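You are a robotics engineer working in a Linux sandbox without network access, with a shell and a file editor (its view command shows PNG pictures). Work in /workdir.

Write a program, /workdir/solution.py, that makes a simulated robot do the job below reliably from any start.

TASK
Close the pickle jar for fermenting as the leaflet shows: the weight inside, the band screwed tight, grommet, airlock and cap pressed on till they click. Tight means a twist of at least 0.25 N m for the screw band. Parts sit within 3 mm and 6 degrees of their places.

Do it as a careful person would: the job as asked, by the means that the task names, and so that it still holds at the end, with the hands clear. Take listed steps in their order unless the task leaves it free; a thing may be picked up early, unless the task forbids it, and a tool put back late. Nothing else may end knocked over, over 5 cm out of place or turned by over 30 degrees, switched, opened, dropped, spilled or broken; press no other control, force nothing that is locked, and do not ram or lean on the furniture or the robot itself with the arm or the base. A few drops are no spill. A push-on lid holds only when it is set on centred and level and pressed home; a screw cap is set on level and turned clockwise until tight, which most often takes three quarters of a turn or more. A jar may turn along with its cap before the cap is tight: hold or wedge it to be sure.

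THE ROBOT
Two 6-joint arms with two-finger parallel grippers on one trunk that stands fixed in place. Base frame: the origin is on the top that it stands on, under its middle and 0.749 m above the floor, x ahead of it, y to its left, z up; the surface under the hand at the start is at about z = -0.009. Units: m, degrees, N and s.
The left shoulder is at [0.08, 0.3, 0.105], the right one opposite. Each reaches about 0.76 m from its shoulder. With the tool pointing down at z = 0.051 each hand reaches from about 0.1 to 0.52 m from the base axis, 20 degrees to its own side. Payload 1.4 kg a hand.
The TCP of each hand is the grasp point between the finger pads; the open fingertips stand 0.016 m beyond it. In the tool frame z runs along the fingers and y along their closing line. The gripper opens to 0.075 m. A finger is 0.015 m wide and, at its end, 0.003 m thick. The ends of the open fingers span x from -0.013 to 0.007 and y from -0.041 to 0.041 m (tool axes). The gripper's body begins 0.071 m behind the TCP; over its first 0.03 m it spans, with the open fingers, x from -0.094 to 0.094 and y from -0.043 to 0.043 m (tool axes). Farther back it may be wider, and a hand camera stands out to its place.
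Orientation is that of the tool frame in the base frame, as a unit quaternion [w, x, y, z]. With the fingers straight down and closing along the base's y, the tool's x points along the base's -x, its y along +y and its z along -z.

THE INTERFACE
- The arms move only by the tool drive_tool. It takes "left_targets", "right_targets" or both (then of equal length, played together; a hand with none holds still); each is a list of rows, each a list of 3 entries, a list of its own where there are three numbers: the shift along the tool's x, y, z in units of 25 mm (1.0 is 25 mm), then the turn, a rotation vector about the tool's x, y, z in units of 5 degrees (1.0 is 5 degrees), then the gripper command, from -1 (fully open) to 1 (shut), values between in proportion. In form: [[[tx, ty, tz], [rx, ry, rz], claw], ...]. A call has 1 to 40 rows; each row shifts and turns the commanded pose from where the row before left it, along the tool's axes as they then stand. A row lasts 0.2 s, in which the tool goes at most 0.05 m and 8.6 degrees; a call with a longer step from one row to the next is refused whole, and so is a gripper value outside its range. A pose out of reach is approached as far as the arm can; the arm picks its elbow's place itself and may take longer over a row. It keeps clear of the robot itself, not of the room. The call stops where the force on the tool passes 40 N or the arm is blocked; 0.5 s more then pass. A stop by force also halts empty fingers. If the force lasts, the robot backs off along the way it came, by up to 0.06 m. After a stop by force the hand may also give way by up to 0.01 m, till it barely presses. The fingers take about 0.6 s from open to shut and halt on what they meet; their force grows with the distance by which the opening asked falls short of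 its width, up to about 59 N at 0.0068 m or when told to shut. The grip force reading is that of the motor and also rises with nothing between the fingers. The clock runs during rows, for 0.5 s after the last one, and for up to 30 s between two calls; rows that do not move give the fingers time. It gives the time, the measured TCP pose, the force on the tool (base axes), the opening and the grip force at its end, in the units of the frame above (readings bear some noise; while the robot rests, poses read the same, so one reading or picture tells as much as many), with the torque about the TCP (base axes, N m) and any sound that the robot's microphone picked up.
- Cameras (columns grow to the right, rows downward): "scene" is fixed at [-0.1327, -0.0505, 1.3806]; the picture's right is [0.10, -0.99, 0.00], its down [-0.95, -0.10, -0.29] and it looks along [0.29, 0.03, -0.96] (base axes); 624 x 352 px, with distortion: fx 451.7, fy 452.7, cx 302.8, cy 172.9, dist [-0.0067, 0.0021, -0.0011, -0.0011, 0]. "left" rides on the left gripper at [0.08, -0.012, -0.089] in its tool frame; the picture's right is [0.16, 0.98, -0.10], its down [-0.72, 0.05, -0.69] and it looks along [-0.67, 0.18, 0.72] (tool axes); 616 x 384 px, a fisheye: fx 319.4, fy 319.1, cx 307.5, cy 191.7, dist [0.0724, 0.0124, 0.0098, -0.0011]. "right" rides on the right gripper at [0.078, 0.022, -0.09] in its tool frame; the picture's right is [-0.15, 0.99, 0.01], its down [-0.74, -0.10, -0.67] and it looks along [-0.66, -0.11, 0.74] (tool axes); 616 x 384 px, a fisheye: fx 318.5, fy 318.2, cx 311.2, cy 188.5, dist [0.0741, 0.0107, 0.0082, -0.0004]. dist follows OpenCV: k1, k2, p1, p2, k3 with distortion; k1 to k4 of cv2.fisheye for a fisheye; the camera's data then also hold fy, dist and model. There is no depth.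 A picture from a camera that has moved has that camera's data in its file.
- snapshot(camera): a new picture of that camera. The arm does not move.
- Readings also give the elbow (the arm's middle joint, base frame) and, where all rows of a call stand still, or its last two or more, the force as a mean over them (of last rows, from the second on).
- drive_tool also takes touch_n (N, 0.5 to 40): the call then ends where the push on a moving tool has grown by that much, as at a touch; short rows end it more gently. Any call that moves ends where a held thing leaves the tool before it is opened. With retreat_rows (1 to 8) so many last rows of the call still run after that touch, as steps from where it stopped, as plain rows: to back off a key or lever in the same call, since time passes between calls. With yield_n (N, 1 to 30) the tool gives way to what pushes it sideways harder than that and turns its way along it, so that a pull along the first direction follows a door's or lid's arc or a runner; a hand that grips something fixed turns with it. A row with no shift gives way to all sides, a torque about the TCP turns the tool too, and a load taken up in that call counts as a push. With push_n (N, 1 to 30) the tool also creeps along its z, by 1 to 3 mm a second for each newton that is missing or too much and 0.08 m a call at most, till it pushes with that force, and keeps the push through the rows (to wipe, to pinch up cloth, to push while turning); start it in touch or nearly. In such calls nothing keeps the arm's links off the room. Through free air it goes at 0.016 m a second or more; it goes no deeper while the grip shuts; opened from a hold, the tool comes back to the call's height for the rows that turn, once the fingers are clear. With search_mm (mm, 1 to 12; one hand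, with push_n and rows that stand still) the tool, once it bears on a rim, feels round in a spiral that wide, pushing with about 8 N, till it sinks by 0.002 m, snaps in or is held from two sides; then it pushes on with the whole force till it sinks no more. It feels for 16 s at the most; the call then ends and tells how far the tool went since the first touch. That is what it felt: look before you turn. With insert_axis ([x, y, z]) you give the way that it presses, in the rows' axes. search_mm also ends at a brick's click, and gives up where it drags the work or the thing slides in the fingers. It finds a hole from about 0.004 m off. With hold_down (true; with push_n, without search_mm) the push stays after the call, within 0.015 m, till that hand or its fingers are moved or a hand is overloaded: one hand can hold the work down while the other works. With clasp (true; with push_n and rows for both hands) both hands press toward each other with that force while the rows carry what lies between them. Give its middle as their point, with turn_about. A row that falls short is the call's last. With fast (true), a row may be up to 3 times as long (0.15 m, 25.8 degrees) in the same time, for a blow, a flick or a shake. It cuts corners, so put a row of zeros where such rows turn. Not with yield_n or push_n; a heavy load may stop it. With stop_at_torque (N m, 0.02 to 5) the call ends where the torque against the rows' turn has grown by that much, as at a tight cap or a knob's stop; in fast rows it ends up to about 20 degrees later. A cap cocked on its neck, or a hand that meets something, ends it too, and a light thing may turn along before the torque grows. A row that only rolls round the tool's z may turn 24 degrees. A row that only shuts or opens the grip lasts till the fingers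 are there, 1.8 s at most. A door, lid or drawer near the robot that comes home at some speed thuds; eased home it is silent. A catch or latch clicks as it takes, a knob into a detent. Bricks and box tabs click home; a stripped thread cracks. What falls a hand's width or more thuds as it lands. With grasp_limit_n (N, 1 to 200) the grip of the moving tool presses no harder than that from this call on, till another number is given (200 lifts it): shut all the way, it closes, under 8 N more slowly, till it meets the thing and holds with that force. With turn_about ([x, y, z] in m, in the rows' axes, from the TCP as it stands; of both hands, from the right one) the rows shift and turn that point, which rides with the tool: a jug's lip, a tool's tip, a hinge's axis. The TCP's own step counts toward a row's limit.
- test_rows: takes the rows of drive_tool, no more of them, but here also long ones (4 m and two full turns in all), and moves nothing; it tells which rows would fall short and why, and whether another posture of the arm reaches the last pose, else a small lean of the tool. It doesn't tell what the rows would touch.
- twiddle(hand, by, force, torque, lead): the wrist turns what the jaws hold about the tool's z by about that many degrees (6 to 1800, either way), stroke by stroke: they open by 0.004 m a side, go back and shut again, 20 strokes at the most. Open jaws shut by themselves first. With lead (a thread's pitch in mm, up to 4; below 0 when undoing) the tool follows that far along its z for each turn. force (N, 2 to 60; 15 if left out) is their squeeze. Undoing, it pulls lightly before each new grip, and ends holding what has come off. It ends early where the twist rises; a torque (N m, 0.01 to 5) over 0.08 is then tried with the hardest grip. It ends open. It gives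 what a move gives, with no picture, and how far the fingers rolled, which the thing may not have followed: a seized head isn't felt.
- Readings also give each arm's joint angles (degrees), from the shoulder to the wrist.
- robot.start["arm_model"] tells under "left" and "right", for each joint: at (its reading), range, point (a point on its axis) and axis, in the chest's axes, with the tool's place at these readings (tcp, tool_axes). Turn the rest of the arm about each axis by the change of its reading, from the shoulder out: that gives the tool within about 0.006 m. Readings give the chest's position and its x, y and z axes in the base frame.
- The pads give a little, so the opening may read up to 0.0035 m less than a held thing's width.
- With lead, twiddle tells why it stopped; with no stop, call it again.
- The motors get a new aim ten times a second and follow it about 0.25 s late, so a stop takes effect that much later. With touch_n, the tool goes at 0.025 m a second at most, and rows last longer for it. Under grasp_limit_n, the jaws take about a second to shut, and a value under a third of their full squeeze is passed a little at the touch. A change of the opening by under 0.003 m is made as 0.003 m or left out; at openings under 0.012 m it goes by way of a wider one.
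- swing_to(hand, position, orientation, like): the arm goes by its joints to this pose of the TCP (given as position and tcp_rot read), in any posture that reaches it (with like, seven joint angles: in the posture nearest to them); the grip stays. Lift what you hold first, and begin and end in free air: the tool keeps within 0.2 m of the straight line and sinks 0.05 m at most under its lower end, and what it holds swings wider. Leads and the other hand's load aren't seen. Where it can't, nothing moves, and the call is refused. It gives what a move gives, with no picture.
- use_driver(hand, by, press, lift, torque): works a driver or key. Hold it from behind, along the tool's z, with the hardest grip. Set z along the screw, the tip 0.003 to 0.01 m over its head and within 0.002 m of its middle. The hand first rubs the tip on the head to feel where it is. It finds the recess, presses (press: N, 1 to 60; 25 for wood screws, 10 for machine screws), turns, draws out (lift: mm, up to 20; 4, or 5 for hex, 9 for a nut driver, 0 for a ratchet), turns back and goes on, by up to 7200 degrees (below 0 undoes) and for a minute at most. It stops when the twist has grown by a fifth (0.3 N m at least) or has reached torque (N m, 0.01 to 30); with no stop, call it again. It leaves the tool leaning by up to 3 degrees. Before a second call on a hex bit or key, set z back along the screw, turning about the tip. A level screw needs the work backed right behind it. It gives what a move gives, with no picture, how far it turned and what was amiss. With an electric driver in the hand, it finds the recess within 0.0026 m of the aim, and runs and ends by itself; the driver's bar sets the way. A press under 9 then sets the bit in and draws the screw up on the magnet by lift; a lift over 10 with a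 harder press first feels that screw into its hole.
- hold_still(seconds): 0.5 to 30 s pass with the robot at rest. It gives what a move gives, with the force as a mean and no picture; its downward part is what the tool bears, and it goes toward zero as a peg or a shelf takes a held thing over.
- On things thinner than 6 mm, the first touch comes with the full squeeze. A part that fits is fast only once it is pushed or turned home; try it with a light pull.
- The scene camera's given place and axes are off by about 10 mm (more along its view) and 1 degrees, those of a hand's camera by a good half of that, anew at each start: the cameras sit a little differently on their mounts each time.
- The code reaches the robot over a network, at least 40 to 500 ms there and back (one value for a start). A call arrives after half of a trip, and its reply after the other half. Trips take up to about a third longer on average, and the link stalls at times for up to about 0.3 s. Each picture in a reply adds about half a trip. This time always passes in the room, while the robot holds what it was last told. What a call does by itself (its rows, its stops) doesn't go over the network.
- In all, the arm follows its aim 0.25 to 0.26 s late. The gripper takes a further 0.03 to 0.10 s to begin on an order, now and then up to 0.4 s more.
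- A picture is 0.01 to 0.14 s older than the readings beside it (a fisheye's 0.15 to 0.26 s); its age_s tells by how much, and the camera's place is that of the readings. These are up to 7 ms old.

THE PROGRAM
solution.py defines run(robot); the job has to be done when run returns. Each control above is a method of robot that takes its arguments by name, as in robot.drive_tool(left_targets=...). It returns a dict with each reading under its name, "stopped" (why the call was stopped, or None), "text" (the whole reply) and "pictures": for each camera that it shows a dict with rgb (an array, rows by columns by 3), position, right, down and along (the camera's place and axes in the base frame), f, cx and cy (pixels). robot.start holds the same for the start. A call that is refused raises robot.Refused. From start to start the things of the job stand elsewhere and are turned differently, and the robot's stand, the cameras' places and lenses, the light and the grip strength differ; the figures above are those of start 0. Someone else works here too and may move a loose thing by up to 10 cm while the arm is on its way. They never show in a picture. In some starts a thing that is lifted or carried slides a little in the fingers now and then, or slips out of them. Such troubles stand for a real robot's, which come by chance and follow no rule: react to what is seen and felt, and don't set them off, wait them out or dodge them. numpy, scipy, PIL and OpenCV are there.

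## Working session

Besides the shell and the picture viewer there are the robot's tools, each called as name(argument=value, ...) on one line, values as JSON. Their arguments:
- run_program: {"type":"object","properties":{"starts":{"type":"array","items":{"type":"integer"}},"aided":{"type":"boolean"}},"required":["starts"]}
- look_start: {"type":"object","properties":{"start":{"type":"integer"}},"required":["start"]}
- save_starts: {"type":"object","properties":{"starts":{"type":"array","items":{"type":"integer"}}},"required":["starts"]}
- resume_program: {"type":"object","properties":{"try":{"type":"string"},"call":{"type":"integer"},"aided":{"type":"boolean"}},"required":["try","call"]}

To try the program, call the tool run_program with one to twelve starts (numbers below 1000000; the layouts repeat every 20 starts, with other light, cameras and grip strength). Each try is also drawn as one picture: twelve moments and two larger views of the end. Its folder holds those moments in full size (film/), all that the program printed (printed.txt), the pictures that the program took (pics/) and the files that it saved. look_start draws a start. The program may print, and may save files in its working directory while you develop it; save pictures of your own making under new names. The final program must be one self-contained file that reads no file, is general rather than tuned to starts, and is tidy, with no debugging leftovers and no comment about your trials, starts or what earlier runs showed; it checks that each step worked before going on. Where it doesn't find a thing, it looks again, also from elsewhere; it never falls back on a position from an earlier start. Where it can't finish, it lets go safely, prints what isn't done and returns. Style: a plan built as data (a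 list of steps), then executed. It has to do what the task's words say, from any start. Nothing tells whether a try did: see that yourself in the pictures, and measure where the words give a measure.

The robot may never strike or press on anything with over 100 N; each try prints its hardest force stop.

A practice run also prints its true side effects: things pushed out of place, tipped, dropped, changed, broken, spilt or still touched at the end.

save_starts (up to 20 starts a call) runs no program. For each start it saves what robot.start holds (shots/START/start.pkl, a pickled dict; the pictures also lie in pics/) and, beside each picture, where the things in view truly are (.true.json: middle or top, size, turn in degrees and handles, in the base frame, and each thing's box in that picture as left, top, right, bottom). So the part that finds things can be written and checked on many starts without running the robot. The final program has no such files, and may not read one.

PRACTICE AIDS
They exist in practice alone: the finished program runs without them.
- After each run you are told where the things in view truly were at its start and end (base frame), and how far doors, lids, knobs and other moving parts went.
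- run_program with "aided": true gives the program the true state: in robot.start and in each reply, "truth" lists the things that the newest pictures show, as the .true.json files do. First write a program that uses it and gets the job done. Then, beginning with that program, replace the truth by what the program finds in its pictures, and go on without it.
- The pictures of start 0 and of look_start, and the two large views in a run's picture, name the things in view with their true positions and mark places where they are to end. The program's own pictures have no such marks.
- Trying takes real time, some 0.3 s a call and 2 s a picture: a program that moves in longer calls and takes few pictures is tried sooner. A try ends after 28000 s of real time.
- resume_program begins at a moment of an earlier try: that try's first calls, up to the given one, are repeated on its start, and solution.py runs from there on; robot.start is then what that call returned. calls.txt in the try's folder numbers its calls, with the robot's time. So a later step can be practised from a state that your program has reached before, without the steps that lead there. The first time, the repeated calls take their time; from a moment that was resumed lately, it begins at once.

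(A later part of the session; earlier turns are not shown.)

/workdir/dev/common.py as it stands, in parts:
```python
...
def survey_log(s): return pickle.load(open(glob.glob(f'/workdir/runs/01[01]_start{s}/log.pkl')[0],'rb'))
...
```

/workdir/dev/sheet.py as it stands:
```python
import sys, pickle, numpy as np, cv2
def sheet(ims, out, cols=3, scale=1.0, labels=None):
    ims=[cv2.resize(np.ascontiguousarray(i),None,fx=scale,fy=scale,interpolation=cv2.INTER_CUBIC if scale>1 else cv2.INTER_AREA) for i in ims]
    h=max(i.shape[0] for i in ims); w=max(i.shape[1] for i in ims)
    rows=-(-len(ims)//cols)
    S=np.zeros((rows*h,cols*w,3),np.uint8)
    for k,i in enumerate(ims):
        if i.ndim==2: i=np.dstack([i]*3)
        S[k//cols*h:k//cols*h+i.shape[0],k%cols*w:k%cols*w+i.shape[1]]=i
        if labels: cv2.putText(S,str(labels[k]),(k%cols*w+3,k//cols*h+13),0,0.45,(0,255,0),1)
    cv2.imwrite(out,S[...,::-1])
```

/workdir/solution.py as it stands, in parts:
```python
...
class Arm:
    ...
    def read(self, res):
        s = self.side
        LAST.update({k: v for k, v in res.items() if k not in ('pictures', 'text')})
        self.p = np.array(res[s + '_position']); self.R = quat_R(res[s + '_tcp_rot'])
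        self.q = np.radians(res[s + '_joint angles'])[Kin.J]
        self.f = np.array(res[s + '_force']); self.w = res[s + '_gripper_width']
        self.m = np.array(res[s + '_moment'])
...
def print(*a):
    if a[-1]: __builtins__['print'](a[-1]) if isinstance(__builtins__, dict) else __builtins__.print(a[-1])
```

```bash
cd /workdir && cat src/s2_vision.py && cat dev/common.py
```

```text
# ---------------------------------------------------------------- pictures

def blurred(image, sigma):
    return cv2.GaussianBlur(np.asarray(image, np.float32), (0, 0), sigma)


def sample(image, pixels, mode=cv2.INTER_LINEAR):
    """Values of an image at fractional pixels, zero outside it."""
    flat = np.asarray(pixels, np.float32).reshape(-1, 2)
    padded = np.vstack([flat, np.zeros((256 - len(flat) % 256, 2), np.float32)]).reshape(-1, 256, 2)
    values = cv2.remap(image, padded, None, mode).reshape((-1,) + image.shape[2:])
    return values[:len(flat)].reshape(np.shape(pixels)[:-1] + image.shape[2:])


class View:
    """A picture with its lens and the best known pose of its camera."""

    def __init__(self, picture):
        self.image = blurred(picture['rgb'], 0.6)
        self.eye = np.array(picture['position'], float)
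        self.axes = squared_up(np.array([picture['right'], picture['down'], picture['along']]).T)
        self.focus = np.array([picture['f'], picture.get('fy', picture['f'])])
        self.centre = np.array([picture['cx'], picture['cy']])
        self.bend = np.array(picture.get('dist', np.zeros(5)), float)
        self.fisheye = picture.get('model') == 'fisheye'
        self.clear = np.zeros(self.image.shape[:2], np.float32)
        self.clear[3:-3, 3:-3] = 1
        self.wood = np.ones(3)

    def project(self, points):
        x, y, z = np.moveaxis((points - self.eye) @ self.axes, -1, 0)
        k = self.bend
        if self.fisheye:
            radius = np.hypot(x, y) + 1e-12
            angle = np.arctan2(radius, z)
            s = np.minimum(angle ** 2, 2.5)
            scale = angle * (1 + s * (k[0] + s * (k[1] + s * (k[2] + s * k[3])))) / radius
            return np.stack([x * scale, y * scale], -1) * self.focus + self.centre
        x, y = np.clip([x, y] / np.maximum(z, MM), -2, 2)
        s = x * x + y * y
        scale = 1 + s * (k[0] + s * (k[1] + s * k[4])) + 2 * k[2] * y + 2 * k[3] * x
        return np.stack([x * scale + k[3] * s, y * scale + k[2] * s], -1) * self.focus + self.centre

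    def pixel_size(self, point):
        return norm(point - self.eye) / self.focus[0]

    def sees(self, points):
        return sample(self.clear, self.project(points))

    def cover(self, corners, margin=2):
        """Marks the part of the picture that a convex body takes up as unusable."""
        share = np.linspace(0, 1, 7)[:, None, None, None]
        points = (corners[:, None] * share + corners * (1 - share)).reshape(-1, 3)
        points = points[unit(points - self.eye) @ self.axes[:, 2] > 0.2]
        if len(points):
            hull = cv2.convexHull(self.project(points).round().astype(np.int32))
            cv2.fillConvexPoly(self.clear, hull, 0)
            cv2.polylines(self.clear, [hull], True, 0, 2 * margin)

    @cached_property
    def grain(self):
        """Edge direction as a doubled angle, near unit length on edges of any contrast."""
        smooth = blurred(self.image, 0.55)
        gx = cv2.Sobel(smooth, cv2.CV_32F, 1, 0, scale=1 / 8)
        gy = cv2.Sobel(smooth, cv2.CV_32F, 0, 1, scale=1 / 8)
        energy = dot(gx, gx) + dot(gy, gy)
        level = cv2.dilate(energy, np.ones((3, 3))) + 4 * np.median(energy) + 2
        return (np.dstack([dot(gx, gx) - dot(gy, gy), 2 * dot(gx, gy)]) * (self.clear / level)[..., None])

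    @cached_property
    def soft_grain(self):
        return blurred(self.grain, 1.5)

    @cached_property
    def warmth(self):
        return blurred(np.log((self.image[..., 0] + 15) / (self.image[..., 2] + 15)), 1.2)

    def trace(self, points, tangents):
        """Pixels and picture normals of edge points."""
        pixels = self.project(points)
        return pixels, unit(self.project(points + 1e-4 * tangents) - pixels)[..., ::-1] * [-1, 1]

    def agreement(self, pixels, normals, soft=False):
        """How well the picture's edges agree with the given ones, from -1 to 1 for each point."""
        x, y = np.moveaxis(normals, -1, 0)
        grain = sample(self.soft_grain if soft else self.grain, pixels)
        return grain[..., 0] * (x * x - y * y) + grain[..., 1] * 2 * x * y

    def nearest_edges(self, pixels, normals, reach):
        """Offsets along the normals to the likeliest edges within reach pixels, and their weights."""
        steps = np.arange(-reach - 1.5, reach + 1.6, 0.5)
        lines = pixels[:, None] + steps[:, None] * normals[:, None]
        sideways = along([-1.5, 0, 1.5], np.ones(2))[:, None, None] * normals[:, None, ::-1] * [-1, 1]
        profile = sample(self.image, lines + sideways, cv2.INTER_CUBIC).mean(0)
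        slope, steps = norm(profile[:, 2:] - profile[:, :-2]), steps[2:-2]
        middle = slope[:, 1:-1]
        peaks = (middle >= slope[:, :-2]) & (middle > slope[:, 2:]) & (sample(self.clear, lines[:, 2:-2]) > 0.9)
        merit = peaks * middle / (middle + 10) * np.exp(-(steps / reach) ** 2)
        rows, best = np.arange(len(pixels)), merit.argmax(1)
        before, top, after = (slope[rows, best + i] for i in range(3))
        offsets = steps[best] + 0.25 * np.clip((before - after) / np.minimum(before - 2 * top + after, -1e-6), -1, 1)
        return offsets, (merit[rows, best] > 0) * top ** 2 / (top ** 2 + 25)


# ---------------------------------------------------------------- fitting shapes to pictures

@dataclass
class Pose:
    """Where a body is, how sure that is, and how well the pictures bear it out."""
    place: np.ndarray
    axes: np.ndarray
    support: float = 0.0
    doubt: np.ndarray = None

    @property
    def axis(self):
        return self.axes[:, 2]

    def at(self, height):
        return self.place + along(height, self.axis)

    def to_world(self, points):
        return self.place + points @ self.axes.T

    def to_own(self, points):
        return (points - self.place) @ self.axes

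    def carrying(self, other):
        return Pose(self.to_world(other.place), self.axes @ other.axes, other.support)

    def seen_from(self, other):
        return Pose(other.to_own(self.place), other.axes.T @ self.axes, self.support)


class Wire:
    """A rigid set of straight edges."""

    def __init__(self, segments, gap):
        points, tangents = [], []
        for a, b in np.asarray(segments):
            share = np.linspace(0, 1, int(norm(b - a) / gap) + 2)[1:-1, None]
            points.append(a + share * (b - a))
            tangents.append(unit(b - a) + 0 * share)
        self.points, self.tangents = np.vstack(points), np.vstack(tangents)

    def edges(self, view, pose):
        return pose.to_world(self.points), self.tangents @ pose.axes.T


class Turned:
    """A body of revolution. Section, rims and walls are (radius, height) pairs in millimetres."""

    def __init__(self, section, rims, walls):
        self.rims, self.walls = np.array(rims) * MM, np.reshape(walls, (-1, 4)) * MM
        self.radius, self.height = np.vstack([np.array(section) * MM, self.rims]).max(0)
        self.solid = np.zeros((1400, 450), np.uint8)
        cv2.fillPoly(self.solid, [np.round(np.array(section) * 10 + [0, 10]).astype(np.int32)], 1)
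        self.solid = cv2.erode(self.solid, np.ones((5, 5), np.uint8))

    def hidden(self, points, eye):
        way = points[:, None] + unit(eye - points)[:, None] * np.arange(0.5, 70, 0.8)[:, None] * MM
        rows = np.clip(way[..., 2] * 1e4 + 10.5, 0, 1399).astype(int)
        columns = np.minimum(np.hypot(way[..., 0], way[..., 1]) * 1e4 + 0.5, 449).astype(int)
        return self.solid[rows, columns].any(1)

    def edges(self, view, pose, gap=3.0):
        """Points and tangents, gap pixels apart, on the rims and outlines that the view can see."""
        eye = pose.to_own(view.eye)
        step = gap * view.pixel_size(pose.at(self.height))
        points, tangents = [], []
        for radius, height in self.rims:
            angles = np.linspace(0, 2 * np.pi, int(np.clip(2 * np.pi * radius / step, 8, 150)), endpoint=False)
            points.append(radius * heading(angles) + height * UP)
            tangents.append(heading(angles + np.pi / 2))
        for r0, z0, r1, z1 in self.walls:
            grazing = (r0 + (r1 - r0) * (eye[2] - z0) / (z1 - z0)) / (norm(eye * FLAT) + 1e-9)
            count = max(1, int(np.hypot(r1 - r0, z1 - z0) / step))
            share = (np.arange(count) + 0.5)[:, None] / count
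            for side in (1, -1) if abs(grazing) < 1 else ():
                out = heading(bearing(eye) + side * np.arccos(grazing))
                run = (r1 - r0) * out + (z1 - z0) * UP
                points.append(r0 * out + z0 * UP + share * run)
                tangents.append(unit(run) + 0 * share)
        points, tangents = np.vstack(points), np.vstack(tangents)
        shown = ~self.hidden(points, eye)
        return pose.to_world(points[shown]), tangents[shown] @ pose.axes.T


def support(views, shape, pose):
    """The share of a shape's unhidden edges that the pictures show."""
    found = expected = 0.0
    for view in views:
        pixels, normals = view.trace(*shape.edges(view, pose))
        found += view.agreement(pixels, normals).sum()
        expected += max(sample(view.clear, pixels).sum(), 0.4 * len(pixels))
    return found / max(expected, 1)


def fit(views, shape, guess, shift=0.01, tilt=4 * DEG, reaches=(4, 3, 2, 2, 2), pivot=0.0):
    """Pulls a shape onto the edges in the pictures.

    It may stray from the guess by about shift and tilt (one number, or one for each of its own
    axes), turning about the point at height pivot on its axis.
    """
    own = np.kron(np.eye(2), guess.axes)
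    prior = own @ np.diag(np.r_[np.ones(3) * shift, np.ones(3) * tilt] ** -2.0) @ own.T
    pose = guess
    for reach in reaches:
        centre = pose.at(pivot)
        stiffness = prior.copy()
        pull = prior @ np.r_[guess.at(pivot) - centre, turn_vector(guess.axes @ pose.axes.T)]
        for view in views:
            points, tangents = shape.edges(view, pose)
            pixels, normals = view.trace(points, tangents)
            offsets, weights = view.nearest_edges(pixels, normals, reach)
            weights = weights / (1 + (offsets / (0.3 * reach)) ** 2)
            slide = dot(view.project(points + 1e-5 * np.eye(3)[:, None]) - pixels, normals).T / 1e-5
            rates = np.hstack([slide, np.cross(points - centre, slide)])
            stiffness += rates.T @ (rates * weights[:, None])
            pull += rates.T @ (weights * offsets)
        step = np.linalg.solve(stiffness, pull)
        axes = turn(step[3:]) @ pose.axes
        pose = Pose(centre + step[:3] - pivot * axes[:, 2], axes)
    return Pose(pose.place, pose.axes, support(views, shape, pose), np.linalg.inv(stiffness))


def best_shifts(views, shape, pose, shifts, count=3):
    """The few distinct shifts of a pose at which its edges agree best with the pictures."""
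    scores, total, marks = np.zeros(len(shifts)), 1, []
    for view in views:
        points, tangents = shape.edges(view, pose, 5.0)
        normals = view.trace(points, tangents)[1]
        scores += view.agreement(view.project(points + shifts[:, None]), normals, soft=True).sum(1)
        total += len(points)
        marks.append(view.project(pose.at(shape.height) + shifts))
    marks, found = np.hstack(marks), []
    while len(found) < count and scores.max() > -np.inf:
        best = scores.argmax()
        found.append(Pose(pose.place + shifts[best], pose.axes, scores[best] / total))
        scores[norm(marks - marks[best]) < 4] = -np.inf
    return found


def best_of(poses):
    return max(poses, key=lambda pose: pose.support)


# A finger in the tool's axes, in millimetres, with y counted outward from its pad.
FINGER_OUTLINE = np.array([(-49.0, 2.17, -32.0), (-7.36, -0.09, 15.26), (5.84, 0.59, 17.3),
                           (5.4, 3.17, 14.9), (5.62, 7.64, -11.28), (5.73, 22.98, -48.3)]) * MM
FINGER_SECTIONS = np.array([[(x, y, z) for x in (front, back) for y in (0, thick)] for z, front, back, thick in (
    (16, -7.5, 6, 3), (-11, -31, 7, 7.7), (-49, -64, 9, 24), (-66, -70, 13, 28))]) * MM


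def on_finger(points, side, opening):
    return points * [1, side, 1] + side * opening / 2 * LEFT


def camera_mount(view, tool, opening):
    """Where a hand's camera truly sits in the tool's axes, from the outline of the fingers in a view."""
    outlines = [on_finger(FINGER_OUTLINE, side, opening)[::-side] for side in (1, -1)]
    fingers = Wire([pair for line in outlines for pair in zip(line, line[1:])], 3 * MM)
    points, tangents = fingers.edges(view, tool)
    normals = view.trace(points, tangents)[1]
    shade = np.log(blurred(view.image.max(2), 1.2) + 10)
    shifts = grid(spread(13, 0.8), spread(13, 0.8), spread(20, 2.5)) @ view.axes.T * MM
    pixels = view.project(points + shifts[:, None])
    contrast = np.tanh(3 * (sample(shade, pixels + 2.5 * normals) - sample(shade, pixels - 2.5 * normals)))
    scores = (contrast + view.agreement(pixels, normals, soft=True)).mean(1)
    seen = fit([view], fingers, Pose(tool.place + shifts[scores.argmax()], tool.axes), 4 * MM, 0.6 * DEG)
    return Pose(view.eye, view.axes, seen.support).seen_from(seen)

import pickle,json,glob,sys,os,time
os.environ['OMP_NUM_THREADS']=os.environ['OPENBLAS_NUM_THREADS']='1'
for _f in sorted(glob.glob('/workdir/src/s[0-9]_*.py')): exec(compile(open(_f).read(),_f,'exec'))
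from sheet import sheet
cv2.setNumThreads(1)
np.set_printoptions(linewidth=220,suppress=True,precision=2)
NAMES={'pickle jar':'jar','glass weight':'weight','sealing ring':'ring','vented lid':'lid','airlock float':'float','screw band':'band','grommet':'grommet','airlock':'airlock','airlock cap':'cap','pickling board':'board','pickling leaflet':'leaflet'}
def rd(r,h): return Pose(np.array(r[h+'_position']),Rotation.from_quat(np.roll(r[h+'_tcp_rot'],-1)).as_matrix())
def survey_log(s): return pickle.load(open(glob.glob(f'/workdir/runs/01[01]_start{s}/log.pkl')[0],'rb'))
def crop(view, P, size=310, marks=True, pad=24):
    U = view.project(P); u = (U.max(0) + U.min(0)) / 2; k = size / (np.ptp(U, axis=0).max() + pad)
    M = np.array([[-k, 0, size / 2 + k * u[0]], [0, -k, size / 2 + k * u[1]]])
    im = cv2.warpAffine(view.image, M, (size, size), flags=cv2.INTER_CUBIC)
    im = (255 * (im / max(np.percentile(im, 99.5),1)).clip(0, 1) ** 0.7).astype(np.uint8)
    if marks:
        for p,c in zip(U @ M[:, :2].T + M[:, 2],sample(view.clear,U)): cv2.circle(im, tuple((p * 16).astype(int)), 8, (0, 0, 255) if c>.5 else (255,0,255), -1, cv2.LINE_AA, 4)
    return im
def overlay(view, P, im=None, col=(0,255,255)):
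    im = view.image.clip(0,255).astype(np.uint8) if im is None else im
    for p in view.project(P):
        if abs(p).max()<2000: cv2.circle(im, tuple((p * 16).astype(int)), 10, col, -1, cv2.LINE_AA, 4)
    return im
def pmap(f,xs):
    import multiprocessing as mp
    with mp.get_context('fork').Pool(2) as p: return p.map(f,xs,1)
```

```bash
cd /workdir && cat solution.py | head -150; cat dev/sheet.py; cat dev/e5.py | head -150
```

```text
"""Closes a pickle jar for fermenting with a two-armed robot.

The program surveys the table, calibrates both arms against what their cameras see, and then
works through PLAN. Lengths are metres and angles radians, unless a name or comment says otherwise.
"""
from dataclasses import dataclass
from functools import cached_property
from itertools import product

import cv2
import numpy as np
from scipy.optimize import least_squares
from scipy.spatial.transform import Rotation

MM, DEG = 1e-3, np.pi / 180
AHEAD, LEFT, UP = np.eye(3)
FLAT = AHEAD + LEFT
FULL_OPENING = 0.075


# ---------------------------------------------------------------- geometry

def norm(v):
    return np.linalg.norm(v, axis=-1)


def dot(a, b):
    return (a * b).sum(-1)


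def unit(v):
    return v / (norm(v)[..., None] + 1e-12)


def along(amount, direction):
    return np.asarray(amount)[..., None] * direction


def turn(vector):
    """Rotation matrices for rotation vectors."""
    vector = np.asarray(vector, float)
    return Rotation.from_rotvec(vector.reshape(-1, 3)).as_matrix().reshape(vector.shape + (3,))


def about(axis, angle):
    return turn(along(angle, axis))


def turn_vector(matrix):
    return Rotation.from_matrix(matrix).as_rotvec()


def apply(matrix, v):
    return (matrix @ np.asarray(v)[..., None])[..., 0]


def angle_between(a, b):
    return np.arctan2(norm(np.cross(a, b)), dot(a, b))


def swing(a, b):
    """The shortest rotation that takes direction a to direction b."""
    return about(unit(np.cross(a, b)), angle_between(a, b))


def frame(axis):
    """A rotation whose z is the given axis."""
    x = unit(np.cross(LEFT if abs(axis[1]) < 0.9 else AHEAD, axis))
    return np.array([x, np.cross(axis, x), axis]).T


def squared_up(matrix):
    u, _, vt = np.linalg.svd(matrix)
    return u @ vt


def heading(angle):
    return along(np.cos(angle), AHEAD) + along(np.sin(angle), LEFT)


def bearing(v):
    return np.arctan2(v[..., 1], v[..., 0])


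def grid(*axes):
    """All combinations of the given values, one in each row."""
    return np.stack(np.meshgrid(*axes, indexing='ij'), -1).reshape(-1, len(axes)).astype(float)


def spread(limit, step):
    count = int(limit / step + 0.5)
    return np.arange(-count, count + 1) * step


def hand_axes(yaw, pitch, lean=0.0, roll=0.0):
    """Tool axes for fingers that point down, pitched toward the heading yaw and leant sideways."""
    return (about(UP, yaw) @ about(-LEFT, pitch) @ about(AHEAD, lean)
            @ np.diag([-1.0, 1.0, -1.0]) @ about(UP, roll))


class Linkage:
    """Closed-form kinematics of an arm: base yaw, three pitch joints, wrist lean and roll."""

    def __init__(self, model, chest):
        used = [0, 1, 3, 4, 5, 6]
        points, axes = np.array(model['point'])[used] + chest, np.array(model['axis'])[used]
        tcp, tool = np.array(model['tcp']) + chest, squared_up(np.array(model['tool_axes']).T)
        wrist = points[5] + axes[5] * dot(points[4] - points[5], axes[5])
        self.base = points[0] * FLAT
        plane = np.array([unit((wrist - self.base) * FLAT), UP]).T
        chain = (np.vstack([points[1:4], wrist]) - self.base) @ plane
        self.shoulder, self.lengths = chain[0], norm(np.diff(chain, axis=0))
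        self.wrist = (wrist - tcp) @ tool
        q = self.joints(tcp, tool)
        inward = -heading(q[0] + np.pi / 2)
        own_axes = np.array([UP, inward, inward, inward, np.cross(inward, tool[:, 2]), tool[:, 2]])
        travel = np.radians(np.array(model['range']) - np.array(model['at'])[:, None])[used]
        self.limits = np.sort(q[:, None] + np.sign(dot(own_axes, axes))[:, None] * travel)

    def joints(self, position, axes):
        """Joint angles for tool poses; a pose out of reach gives an elbow beyond its limit."""
        upper, fore, link = self.lengths
        wrist = position + axes @ self.wrist - self.base
        yaw = bearing(wrist)
        local = about(UP, -yaw) @ axes
        pitch = np.arctan2(local[..., 0, 2], -local[..., 2, 2])
        out = norm(wrist * FLAT) - link * np.sin(pitch) - self.shoulder[0]
        up = wrist[..., 2] + link * np.cos(pitch) - self.shoulder[1]
        stretch = (out ** 2 + up ** 2 - upper ** 2 - fore ** 2) / (2 * upper * fore)
        elbow = np.where(stretch < 0.97, -np.arccos(np.clip(stretch, -1, 1)), np.pi)
        shoulder = np.arctan2(up, out) - np.arctan2(fore * np.sin(elbow), upper + fore * np.cos(elbow))
        return np.stack([yaw, shoulder, elbow, pitch - shoulder - elbow,
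                         np.arcsin(np.clip(local[..., 1, 2], -1, 1)),
                         np.arctan2(local[..., 1, 0], local[..., 1, 1])], -1)

    def skeleton(self, q):
        """Places of shoulder, elbow, wrist pitch joint and wrist centre."""
        out = heading(q[..., 0])
        slopes = np.cumsum(q[..., 1:4], -1) - [0, 0, np.pi / 2]
        points = [self.base + self.shoulder[0] * out + self.shoulder[1] * UP]
        for i, length in enumerate(self.lengths):
            points.append(points[-1] + length * (along(np.cos(slopes[..., i]), out)
                                                 + along(np.sin(slopes[..., i]), UP)))
        return points

    def pose(self, q):
        axes = hand_axes(q[..., 0], q[..., 1:4].sum(-1), q[..., 4], q[..., 5])
        return self.skeleton(q)[-1] - axes @ self.wrist, axes

    def slack(self, q):
import sys, pickle, numpy as np, cv2
def sheet(ims, out, cols=3, scale=1.0, labels=None):
    ims=[cv2.resize(np.ascontiguousarray(i),None,fx=scale,fy=scale,interpolation=cv2.INTER_CUBIC if scale>1 else cv2.INTER_AREA) for i in ims]
    h=max(i.shape[0] for i in ims); w=max(i.shape[1] for i in ims)
    rows=-(-len(ims)//cols)
    S=np.zeros((rows*h,cols*w,3),np.uint8)
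    for k,i in enumerate(ims):
        if i.ndim==2: i=np.dstack([i]*3)
        S[k//cols*h:k//cols*h+i.shape[0],k%cols*w:k%cols*w+i.shape[1]]=i
        if labels: cv2.putText(S,str(labels[k]),(k%cols*w+3,k//cols*h+13),0,0.45,(0,255,0),1)
    cv2.imwrite(out,S[...,::-1])
def run(robot):
    L, Rr = TArm(robot, 'left'), TArm(robot, 'right')
    T = {t['name']: t for t in robot.start['truth']}
    def upd(res):
        T.update({t['name']: t for t in res['truth']}); return res
    def show(name, res=None):
        if res: upd(res)
        t, j = T[name], T['pickle jar']
        print('   ##', name, 'rel', ((np.array(t['centre']) - j['centre'])[:2] * 1e3).round(0), 'foot', round((t['foot_top_z'][0]-j['foot_top_z'][1])*1e3), 'tilt', t['tilt'], 'yaw', t['yaw'], 'jar', j['centre'], j['tilt'], j['yaw'], {k: v for k, v in t.items() if k not in ('name', 'centre', 'size', 'yaw', 'tilt', 'foot_top_z')} or '')
    def tip(R): return R @ np.array([-0.001, 0, 0.016])
    def pick(A, name, h, pitch, w, force):
        t = T[name]; c = np.r_[t['centre'][:2], t['foot_top_z'][0]]; az = A.az(c); R = hand_R(az, pitch)
        p = c + h * UP - tip(R) + 0.001 * hd(az) + ('ring' in name) * 0.023 * R[:, 1]
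        print('=== pick', name, A.side)
        A.claw = 1 - 2 * w / 0.075
        A.tgoj(np.r_[p[:2], 0.21], hand_R(az, 27))
        A.tgo(p + 0.03 * UP, R, quiet=True); A.tgo(p + 0.008 * UP, R, True, step=0.01, quiet=True); A.tgo(p, R, True, step=0.004)
        snap(robot, A.side, 'pre ' + name)
        show(name, A.grip(0, grasp_limit_n=force))
        A.tgo(p + 0.03 * UP, R, step=0.01); show(name, snap(robot, A.side, 'held ' + name))
        if name != 'pickle jar': A.tgo(np.r_[p[:2], 0.21], hand_R(az, 27), quiet=True)
    try:
        print(list(robot.start.keys()))
        upd(snap(robot, 'scene'))
        A = L; name = 'screw band'; A.claw = 1; az = A.az(T[name]['centre']); pitch = 12; h = 0.008
        print('=== pick band')
        def turn(deg, **kw):
            tp, tR = A.true(); c = A.cp + A.cR @ tR.T @ (np.array(T[name]['centre']) - tp); ax = A.cR @ tR.T @ UP
            n = int(np.ceil(abs(deg) / 2.5)); Q = [rotv(ax * np.radians(deg) * i / n) for i in range(1, n + 1)]
            show(name, A.follow([(c + q @ (A.cp - c), q @ A.cR) for q in Q], **kw))
        axis = (A.true()[1].T @ -UP).tolist()
        A.grip(0, grasp_limit_n=200)
        y0 = T['pickle jar']['yaw']; push = 8
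        for k in range(6):
            for i in range(4):
                turn(-15, push_n=push, insert_axis=axis)
                if abs(T['pickle jar']['yaw'] - y0) > 20: push = 28
            A.grip(0.075); A.cp = A.p.copy()
            if abs(T['pickle jar']['yaw'] - y0) > 50: break
            j = T['pickle jar']; c = np.r_[j['centre'][:2], T[name]['foot_top_z'][0]]
            for a in (-20, 0, 20, 35):
                R = hand_R(az + a, pitch); A.tgo(c + h * UP - tip(R), R, a == 35, quiet=True)
            show(name, A.grip(0))
        A.go(A.cp + 0.025 * UP, A.cR @ rotv([0, -0.08, 0]), step=0.01); A.park(az); A.park(10)
        steps = [('glass weight', 0.014, 18, 0.04, 20, 0.0, 0.03, 0), ('sealing ring', 0.0025, 15, 0.025, 15, 0.0, 0.005, 0), ('vented lid', 0.0035, 15, 0.072, 15, 0.003, 0.006, 0), ('screw band', 0.008, 12, 0.075, 40, 0.006, 0.015, 0),
                 ('grommet', 0.008, 20, 0.045, 20, 0.006, 0.006, 25), ('airlock', 0.045, 28, 0.06, 30, 0.014, 0.013, 25), ('airlock float', 0.022, 28, 0.045, 10, 0.06, 0.02, 0), ('airlock cap', 0.004, 25, 0.06, 25, 0.06, 0.009, 25)]
        for name, h, pitch, w, force, entry, depth, push in steps[4:]:
            A, B = (L, Rr) if T[name]['centre'][1] > 0.02 else (Rr, L)
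            pick(A, name, h, pitch, w, force)
            j = T['pickle jar']; J = np.r_[j['centre'][:2], j['foot_top_z'][1]]
            az = A.az(J); R = hand_R(az, pitch); p = J + (entry + h) * UP - tip(R) + ('ring' in name) * 0.023 * R[:, 1]
            A.tgoj(np.r_[(p - 0.06 * hd(az))[:2], 0.25], hand_R(az, 33))
            A.tgo(p + 0.025 * UP, hand_R(az, pitch + 5)); show(name, A.tgo(p + 0.012 * UP, R))
            bz = B.az(J) + B.s * 14
            B.claw = -1
            # + (np.linalg.norm((J - B.base)[:2]) - 0.11) * hd(bz) + (J[2] + entry - 0.02) * UP, hand_R(bz, 45)); show(name, snap(robot, B.side, 'side ' + name))
            for i in range(5):
                e = (np.array(T['pickle jar']['centre']) - T[name]['centre']) * [1, 1, 0]
                if abs(e).max() > 0.03: return
                if i and abs(e).max() < 0.0005: break
                show(name, A.go(A.cp + 0.8 * e - 0.006 * UP * (i == 0), A.cR))
            snap(robot, A.side, 'over ' + name)
            for i in range(int((depth + 0.012) / 0.003)):
                show(name, A.go(A.cp - 0.003 * UP, A.cR))
                if A.f[2] > 9: break
            axis = (A.true()[1].T @ -UP).tolist()
            if push:
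                z0 = A.cp[2]
                for i in range(12):
                    show(name, A.go(A.cp - 0.0025 * UP, A.cR))
                    if A.f[2] > 32: break
                show(name, A.go(np.r_[A.cp[:2], z0 + 0.004], A.cR, n=3))
            snap(robot, A.side, 'down ' + name); 
            if name == 'screw band':
                B.park(B.s * 10)
                def turn(deg, **kw):
                    tp, tR = A.true(); c = A.cp + A.cR @ tR.T @ (np.array(T[name]['centre']) - tp); ax = A.cR @ tR.T @ UP
                    n = int(np.ceil(abs(deg) / 5)); Q = [rotv(ax * np.radians(deg) * i / n) for i in range(1, n + 1)]
                    show(name, A.follow([(c + q @ (A.cp - c), q @ A.cR) for q in Q], **kw))
                for k in range(9):
                    for i in range(3 if k else 1):
                        turn(-20, push_n=8, insert_axis=axis, stop_at_torque=0.5)
                    A.grip(0.075)
                    j = T['pickle jar']; c = np.r_[j['centre'][:2], T[name]['foot_top_z'][0]]
                    for a in (-20, 0, 20, 35):
                        R = hand_R(az + a, pitch); A.tgo(c + h * UP - tip(R), R, a == 35, quiet=True)
                    show(name, A.grip(0))
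            show(name, A.grip(min(A.w + 0.012, 0.075)))
            A.go(A.cp + 0.025 * UP, A.cR @ rotv([0, -0.08, 0]), step=0.01)
            A.tgo(J + (entry + 0.04) * UP - 0.035 * hd(az) + (0.03 * UP if name == 'airlock' else 0), hand_R(az, max(pitch, 20)))
            show(name, snap(robot, A.side, 'after ' + name)); 
            B.park(B.s * 10)
            A.park(az); A.park(A.s * 10)
    finally:
        dump()
```

View /workdir/start0/pics/000_scene.png

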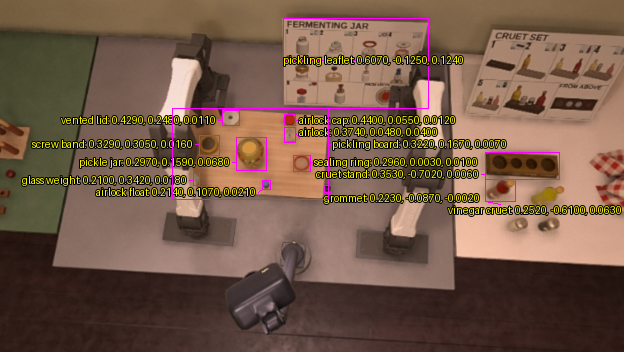

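```bash
cd /workdir/dev && cat > t_s.py <<'E'
exec(open('common.py').read())
L=survey_log(int(sys.argv[1]))
ims=[];
for e in L[3:]:
    print(list(e.keys()), e.get('cam'))
    ims+= [p['rgb'] for p in e['pictures'].values()]
sheet(ims,'/workdir/v/a.png',3,0.85)
print(L[3]['truth'])
print({k:(v if k!='rgb' else v.shape) for k,v in L[3]['pictures']['scene'].items()})
print({k:v for k,v in L[4]['read'].items() if k not in('truth','text')})
E
python t_s.py 4; tail -60 ../solution.py
```

```text
['stopped', 'text', 'taken', 'truth', 'pictures', 'tag', 'cam', 'read'] scene
['stopped', 'text', 'taken', 'truth', 'pictures', 'tag', 'cam', 'read'] left
['stopped', 'text', 'taken', 'truth', 'pictures', 'tag', 'cam', 'read'] left
['stopped', 'text', 'taken', 'truth', 'pictures', 'tag', 'cam', 'read'] left
['stopped', 'text', 'taken', 'truth', 'pictures', 'tag', 'cam', 'read'] left
['stopped', 'text', 'taken', 'truth', 'pictures', 'tag', 'cam', 'read'] left
['stopped', 'text', 'taken', 'truth', 'pictures', 'tag', 'cam', 'read'] right
['stopped', 'text', 'taken', 'truth', 'pictures', 'tag', 'cam', 'read'] right
['stopped', 'text', 'taken', 'truth', 'pictures', 'tag', 'cam', 'read'] right
['stopped', 'text', 'taken', 'truth', 'pictures', 'tag', 'cam', 'read'] right
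['stopped', 'text', 'taken', 'truth', 'pictures', 'tag', 'cam', 'read'] right
[{'name': 'pickle jar', 'centre': [0.153, 0.052, 0.07], 'size': [0.084, 0.084, 0.124], 'yaw': -140.0, 'tilt': 0, 'foot_top_z': [0.008, 0.132]}, {'name': 'glass weight', 'centre': [0.459, 0.18, 0.005], 'size': [0.043, 0.043, 0.023], 'yaw': -53.0, 'tilt': 0, 'foot_top_z': [-0.007, 0.016]}, {'name': 'sealing ring', 'centre': [0.359, 0.238, -0.003], 'size': [0.053, 0.053, 0.008], 'yaw': 159.0, 'tilt': 0, 'foot_top_z': [-0.007, 0.001]}, {'name': 'vented lid', 'centre': [0.348, -0.089, 0.013], 'size': [0.053, 0.054, 0.009], 'yaw': -60.0, 'tilt': 0, 'foot_top_z': [0.008, 0.017]}, {'name': 'airlock float', 'centre': [-0.018, -0.113, 0.004], 'size': [0.021, 0.021, 0.03], 'yaw': 61.0, 'tilt': 90, 'foot_top_z': [-0.008, 0.016]}, {'name': 'screw band', 'centre': [0.449, 0.04, 0.018], 'size': [0.061, 0.062, 0.02], 'yaw': -13.0, 'tilt': 0, 'foot_top_z': [0.008, 0.028]}, {'name': 'grommet', 'centre': [0.266, 0.194, 0.015], 'size': [0.021, 0.022, 0.014], 'yaw': -57.0, 'tilt': 0, 'foot_top_z': [0.008, 0.022]}, {'name': 'airlock', 'centre': [0.227, -0.15, 0.042], 'size': [0.032, 0.032, 0.059], 'yaw': -116.0, 'tilt': 0, 'foot_top_z': [0.012, 0.071]}, {'name': 'airlock cap', 'centre': [0.293, -0.198, 0.014], 'size': [0.039, 0.039, 0.012], 'yaw': -96.0, 'tilt': 0, 'foot_top_z': [0.008, 0.02]}, {'name': 'pickling leaflet', 'centre': [0.358, -0.344, 0.126], 'size': [0.42, 0.193, 0.265], 'yaw': -126.0, 'tilt': 0, 'foot_top_z': [-0.007, 0.259]}]
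{'position': array([0.04, 0.23, 1.09]), 'right': array([-0.87, -0.49,  0.  ]), 'down': array([-0.48,  0.85, -0.21]), 'along': array([ 0.1 , -0.19, -0.98]), 'f': 396.5, 'cx': 314.3, 'cy': 175.9, 'fy': 398.7, 'dist': array([-0.  , -0.01, -0.  ,  0.  ,  0.  ]), 'model': 'radial', 'age_s': 0.03, 'rgb': (352, 624, 3)}
{'stopped': None, 'time_s': 10.4, 'left_position': [0.3355, 0.2849, 0.2911], 'left_tcp_rot': [0.009, 0.72, -0.578, 0.385], 'left_force': [0.5, 1.3, 0.4], 'left_moment': [0.05, 0.02, -0.01], 'left_gripper_width': 0.0, 'left_gripper_force': 43.4, 'left_joint angles': [-27.9, -16.1, 0.0, 98.2, 77.1, 48.7, 82.5], 'left_elbow': [0.013, 0.2751, 0.3589], 'right_position': [0.2155, -0.4575, 0.2714], 'right_tcp_rot': [0.279, 0.365, 0.881, -0.116], 'right_force': [0.5, 0.9, -1.7], 'right_moment': [-0.03, -0.03, -0.03], 'right_gripper_width': 0.0751, 'right_gripper_force': 0.1, 'right_joint angles': [-45.4, -23.8, 0.0, 92.0, 76.6, 89.9, -0.3], 'right_elbow': [-0.0008, -0.2381, 0.347], 'chest position': [0.0001, -0.0, 0.105], 'chest axes': [[1.0, 0.0, 0.0], [0.0, 1.0, 0.0], [0.0, 0.0, 1.0]], 'arm_model': {'left': {'at': [0.23, 24.6, 0.0, 75.43, 79.54, 89.71, 0.57], 'range': [[-148.0, 173.0], [-88.0, 118.0], [0.0, 0.0], [2.0, 175.0], [-88.0, 88.0], [2.0, 178.0], [-118.0, 118.0]], 'point': [[0.06, 0.3, -0.0409], [0.08, 0.2999, 0.0], [0.08, 0.2999, 0.0], [0.1899, 0.2994, 0.2401], [0.4416, 0.2984, 0.2565], [0.4817, 0.2983, 0.1828], [0.4424, 0.2983, 0.1472]], 'axis': [[0.0, 0.0, -1.0], [0.0041, 1.0, 0.0], [0.0, 0.0, 0.0], [0.0041, 1.0, 0.0], [0.0041, 1.0, 0.0], [1.0, -0.0041, 0.0076], [-0.0076, 0.0051, 1.0]], 'slides': [False, False, False, False, False, False, False], 'tcp': [0.3994, 0.2973, 0.0159], 'tool_axes': [[-1.0, -0.0058, -0.0075], [-0.0058, 1.0, -0.0051], [0.0076, -0.0051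, -1.0]]}, 'right': {'at': [11.43, 3.74, 0.0, 99.47, 76.73, 89.72, 11.08], 'range': [[-148.0, 173.0], [-88.0, 118.0], [0.0, 0.0], [2.0, 175.0], [-88.0, 88.0], [2.0, 178.0], [-118.0, 118.0]], 'point': [[0.06, -0.3, -0.0409], [0.0796, -0.296, 0.0], [0.0796, -0.296, 0.0], [0.0965, -0.2926, 0.2635], [0.3437, -0.2426, 0.2659], [0.3825, -0.2348, 0.192], [0.3438, -0.2425, 0.1566]], 'axis': [[0.0, 0.0, 1.0], [-0.1981, 0.9802, 0.0], [0.0, 0.0, 0.0], [-0.1981, 0.9802, 0.0], [-0.1981, 0.9802, 0.0], [-0.9802, -0.1981, -0.0011], [0.0001, 0.0051, -1.0]], 'slides': [False, False, False, False, False, False, False], 'tcp': [0.2998, -0.2421, 0.0256], 'tool_axes': [[-1.0, -0.0061, -0.0002], [-0.0061, 1.0, 0.0051], [0.0001, 0.0051, -1.0]]}}, "left joints allow a turn about the tool's z of": [220.0, -30.0], "right joints allow a turn about the tool's z of": [130.0, -130.0]}
                break
        return res
    def line(self, p, R, step=0.04, n=None):
        p = np.array(p, float)
        rv = logr(self.cR.T @ R)
        n = n or max(1, int(np.ceil(max(np.linalg.norm(p - self.cp) / step, np.degrees(np.linalg.norm(rv)) / 8))))
        return [(self.cp + (p - self.cp) * i / n, self.cR @ rotv(rv * i / n)) for i in range(1, n + 1)]
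    def go(self, p, R, step=0.04, n=None, **kw):
        return self.follow(self.line(p, R, step, n), **kw)
    def seed(self, p):
        q = self.k.at.copy(); q[0] = np.radians(self.az(p)) * self.k.ax[0][2]; q[5] = 0
        return q
    def ik(self, p, R, margin=2):
        return self.k.ik(np.array(p, float), R, self.seed(p), margin)
    def goq(self, q, **kw):
        q0 = self.k.ik(self.cp, self.cR, self.q)
        q0 = self.q if q0 is None else q0
        n = 2
        while True:
            P = [(self.cp, self.cR)] + [self.k.fk(q0 + (q - q0) * i / n) for i in range(1, n + 1)]
            if all(np.linalg.norm(a[0] - b[0]) < 0.045 and np.linalg.norm(logr(a[1].T @ b[1])) < 0.145 for a, b in zip(P, P[1:])):
                return self.follow(P[1:], **kw)
            n += 2
    def goj(self, p, R, **kw):
        q = self.ik(p, R)
        if q is None:
            print('no ik', p); return None
        return self.goq(q, **kw)
    def grip(self, w, **kw):
        self.claw = float(np.clip(1 - 2 * w / 0.075, -1, 1))
        return self.follow([(self.cp, self.cR)] * 2, **kw)
    def az(self, p):
        return np.degrees(np.arctan2(p[1] - self.base[1], p[0] - self.base[0]))
    def park(self, az):
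        return self.goj(self.base + 0.22 * hd(az) + 0.27 * UP, hand_R(az, 35))
    def rise(self):
        az = self.az(self.p)
        self.go(self.p * [1, 1, 0] + 0.22 * UP - 0.02 * hd(az), hand_R(az, 25))
def snap(robot, cam, tag=''):
    res = robot.snapshot(camera=cam)
    res['tag'] = tag; res['cam'] = cam; res['read'] = {k: v for k, v in LAST.items() if k != 'truth'}
    LOG.append(res)
    return res
def dump():
    pickle.dump(LOG, open('log.pkl', 'wb'))
def run(robot):
    L, Rr = Arm(robot, 'left'), Arm(robot, 'right')
    LOG.append(robot.start)
    for A in (L, Rr):
        A.K = Linkage(robot.start['arm_model'][A.side], np.array(robot.start['chest position']))
        A.rise(); snap(robot, A.side, 'risen'); A.park(A.s * 45)
    snap(robot, 'scene', 'scene')
    for A in (L, Rr):
        A.claw = 1
        for q in ((28, 106, -85, 0, -42, -83), (-15, 106, -85, 0, -42, -83), (-15, 110, -87, -7, 0, 0), (-52, 112, -88, -2, 0, 0), (-62, 106, -85, 0, 42, 83)):
            A.goj(*A.K.pose(np.array(q) * [A.s, 1, 1, 1, A.s, A.s] * DEG)); snap(robot, A.side, 'survey')
        A.park(A.s * 45)
    dump()
def print(*a):
    if a[-1]: __builtins__['print'](a[-1]) if isinstance(__builtins__, dict) else __builtins__.print(a[-1])
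```

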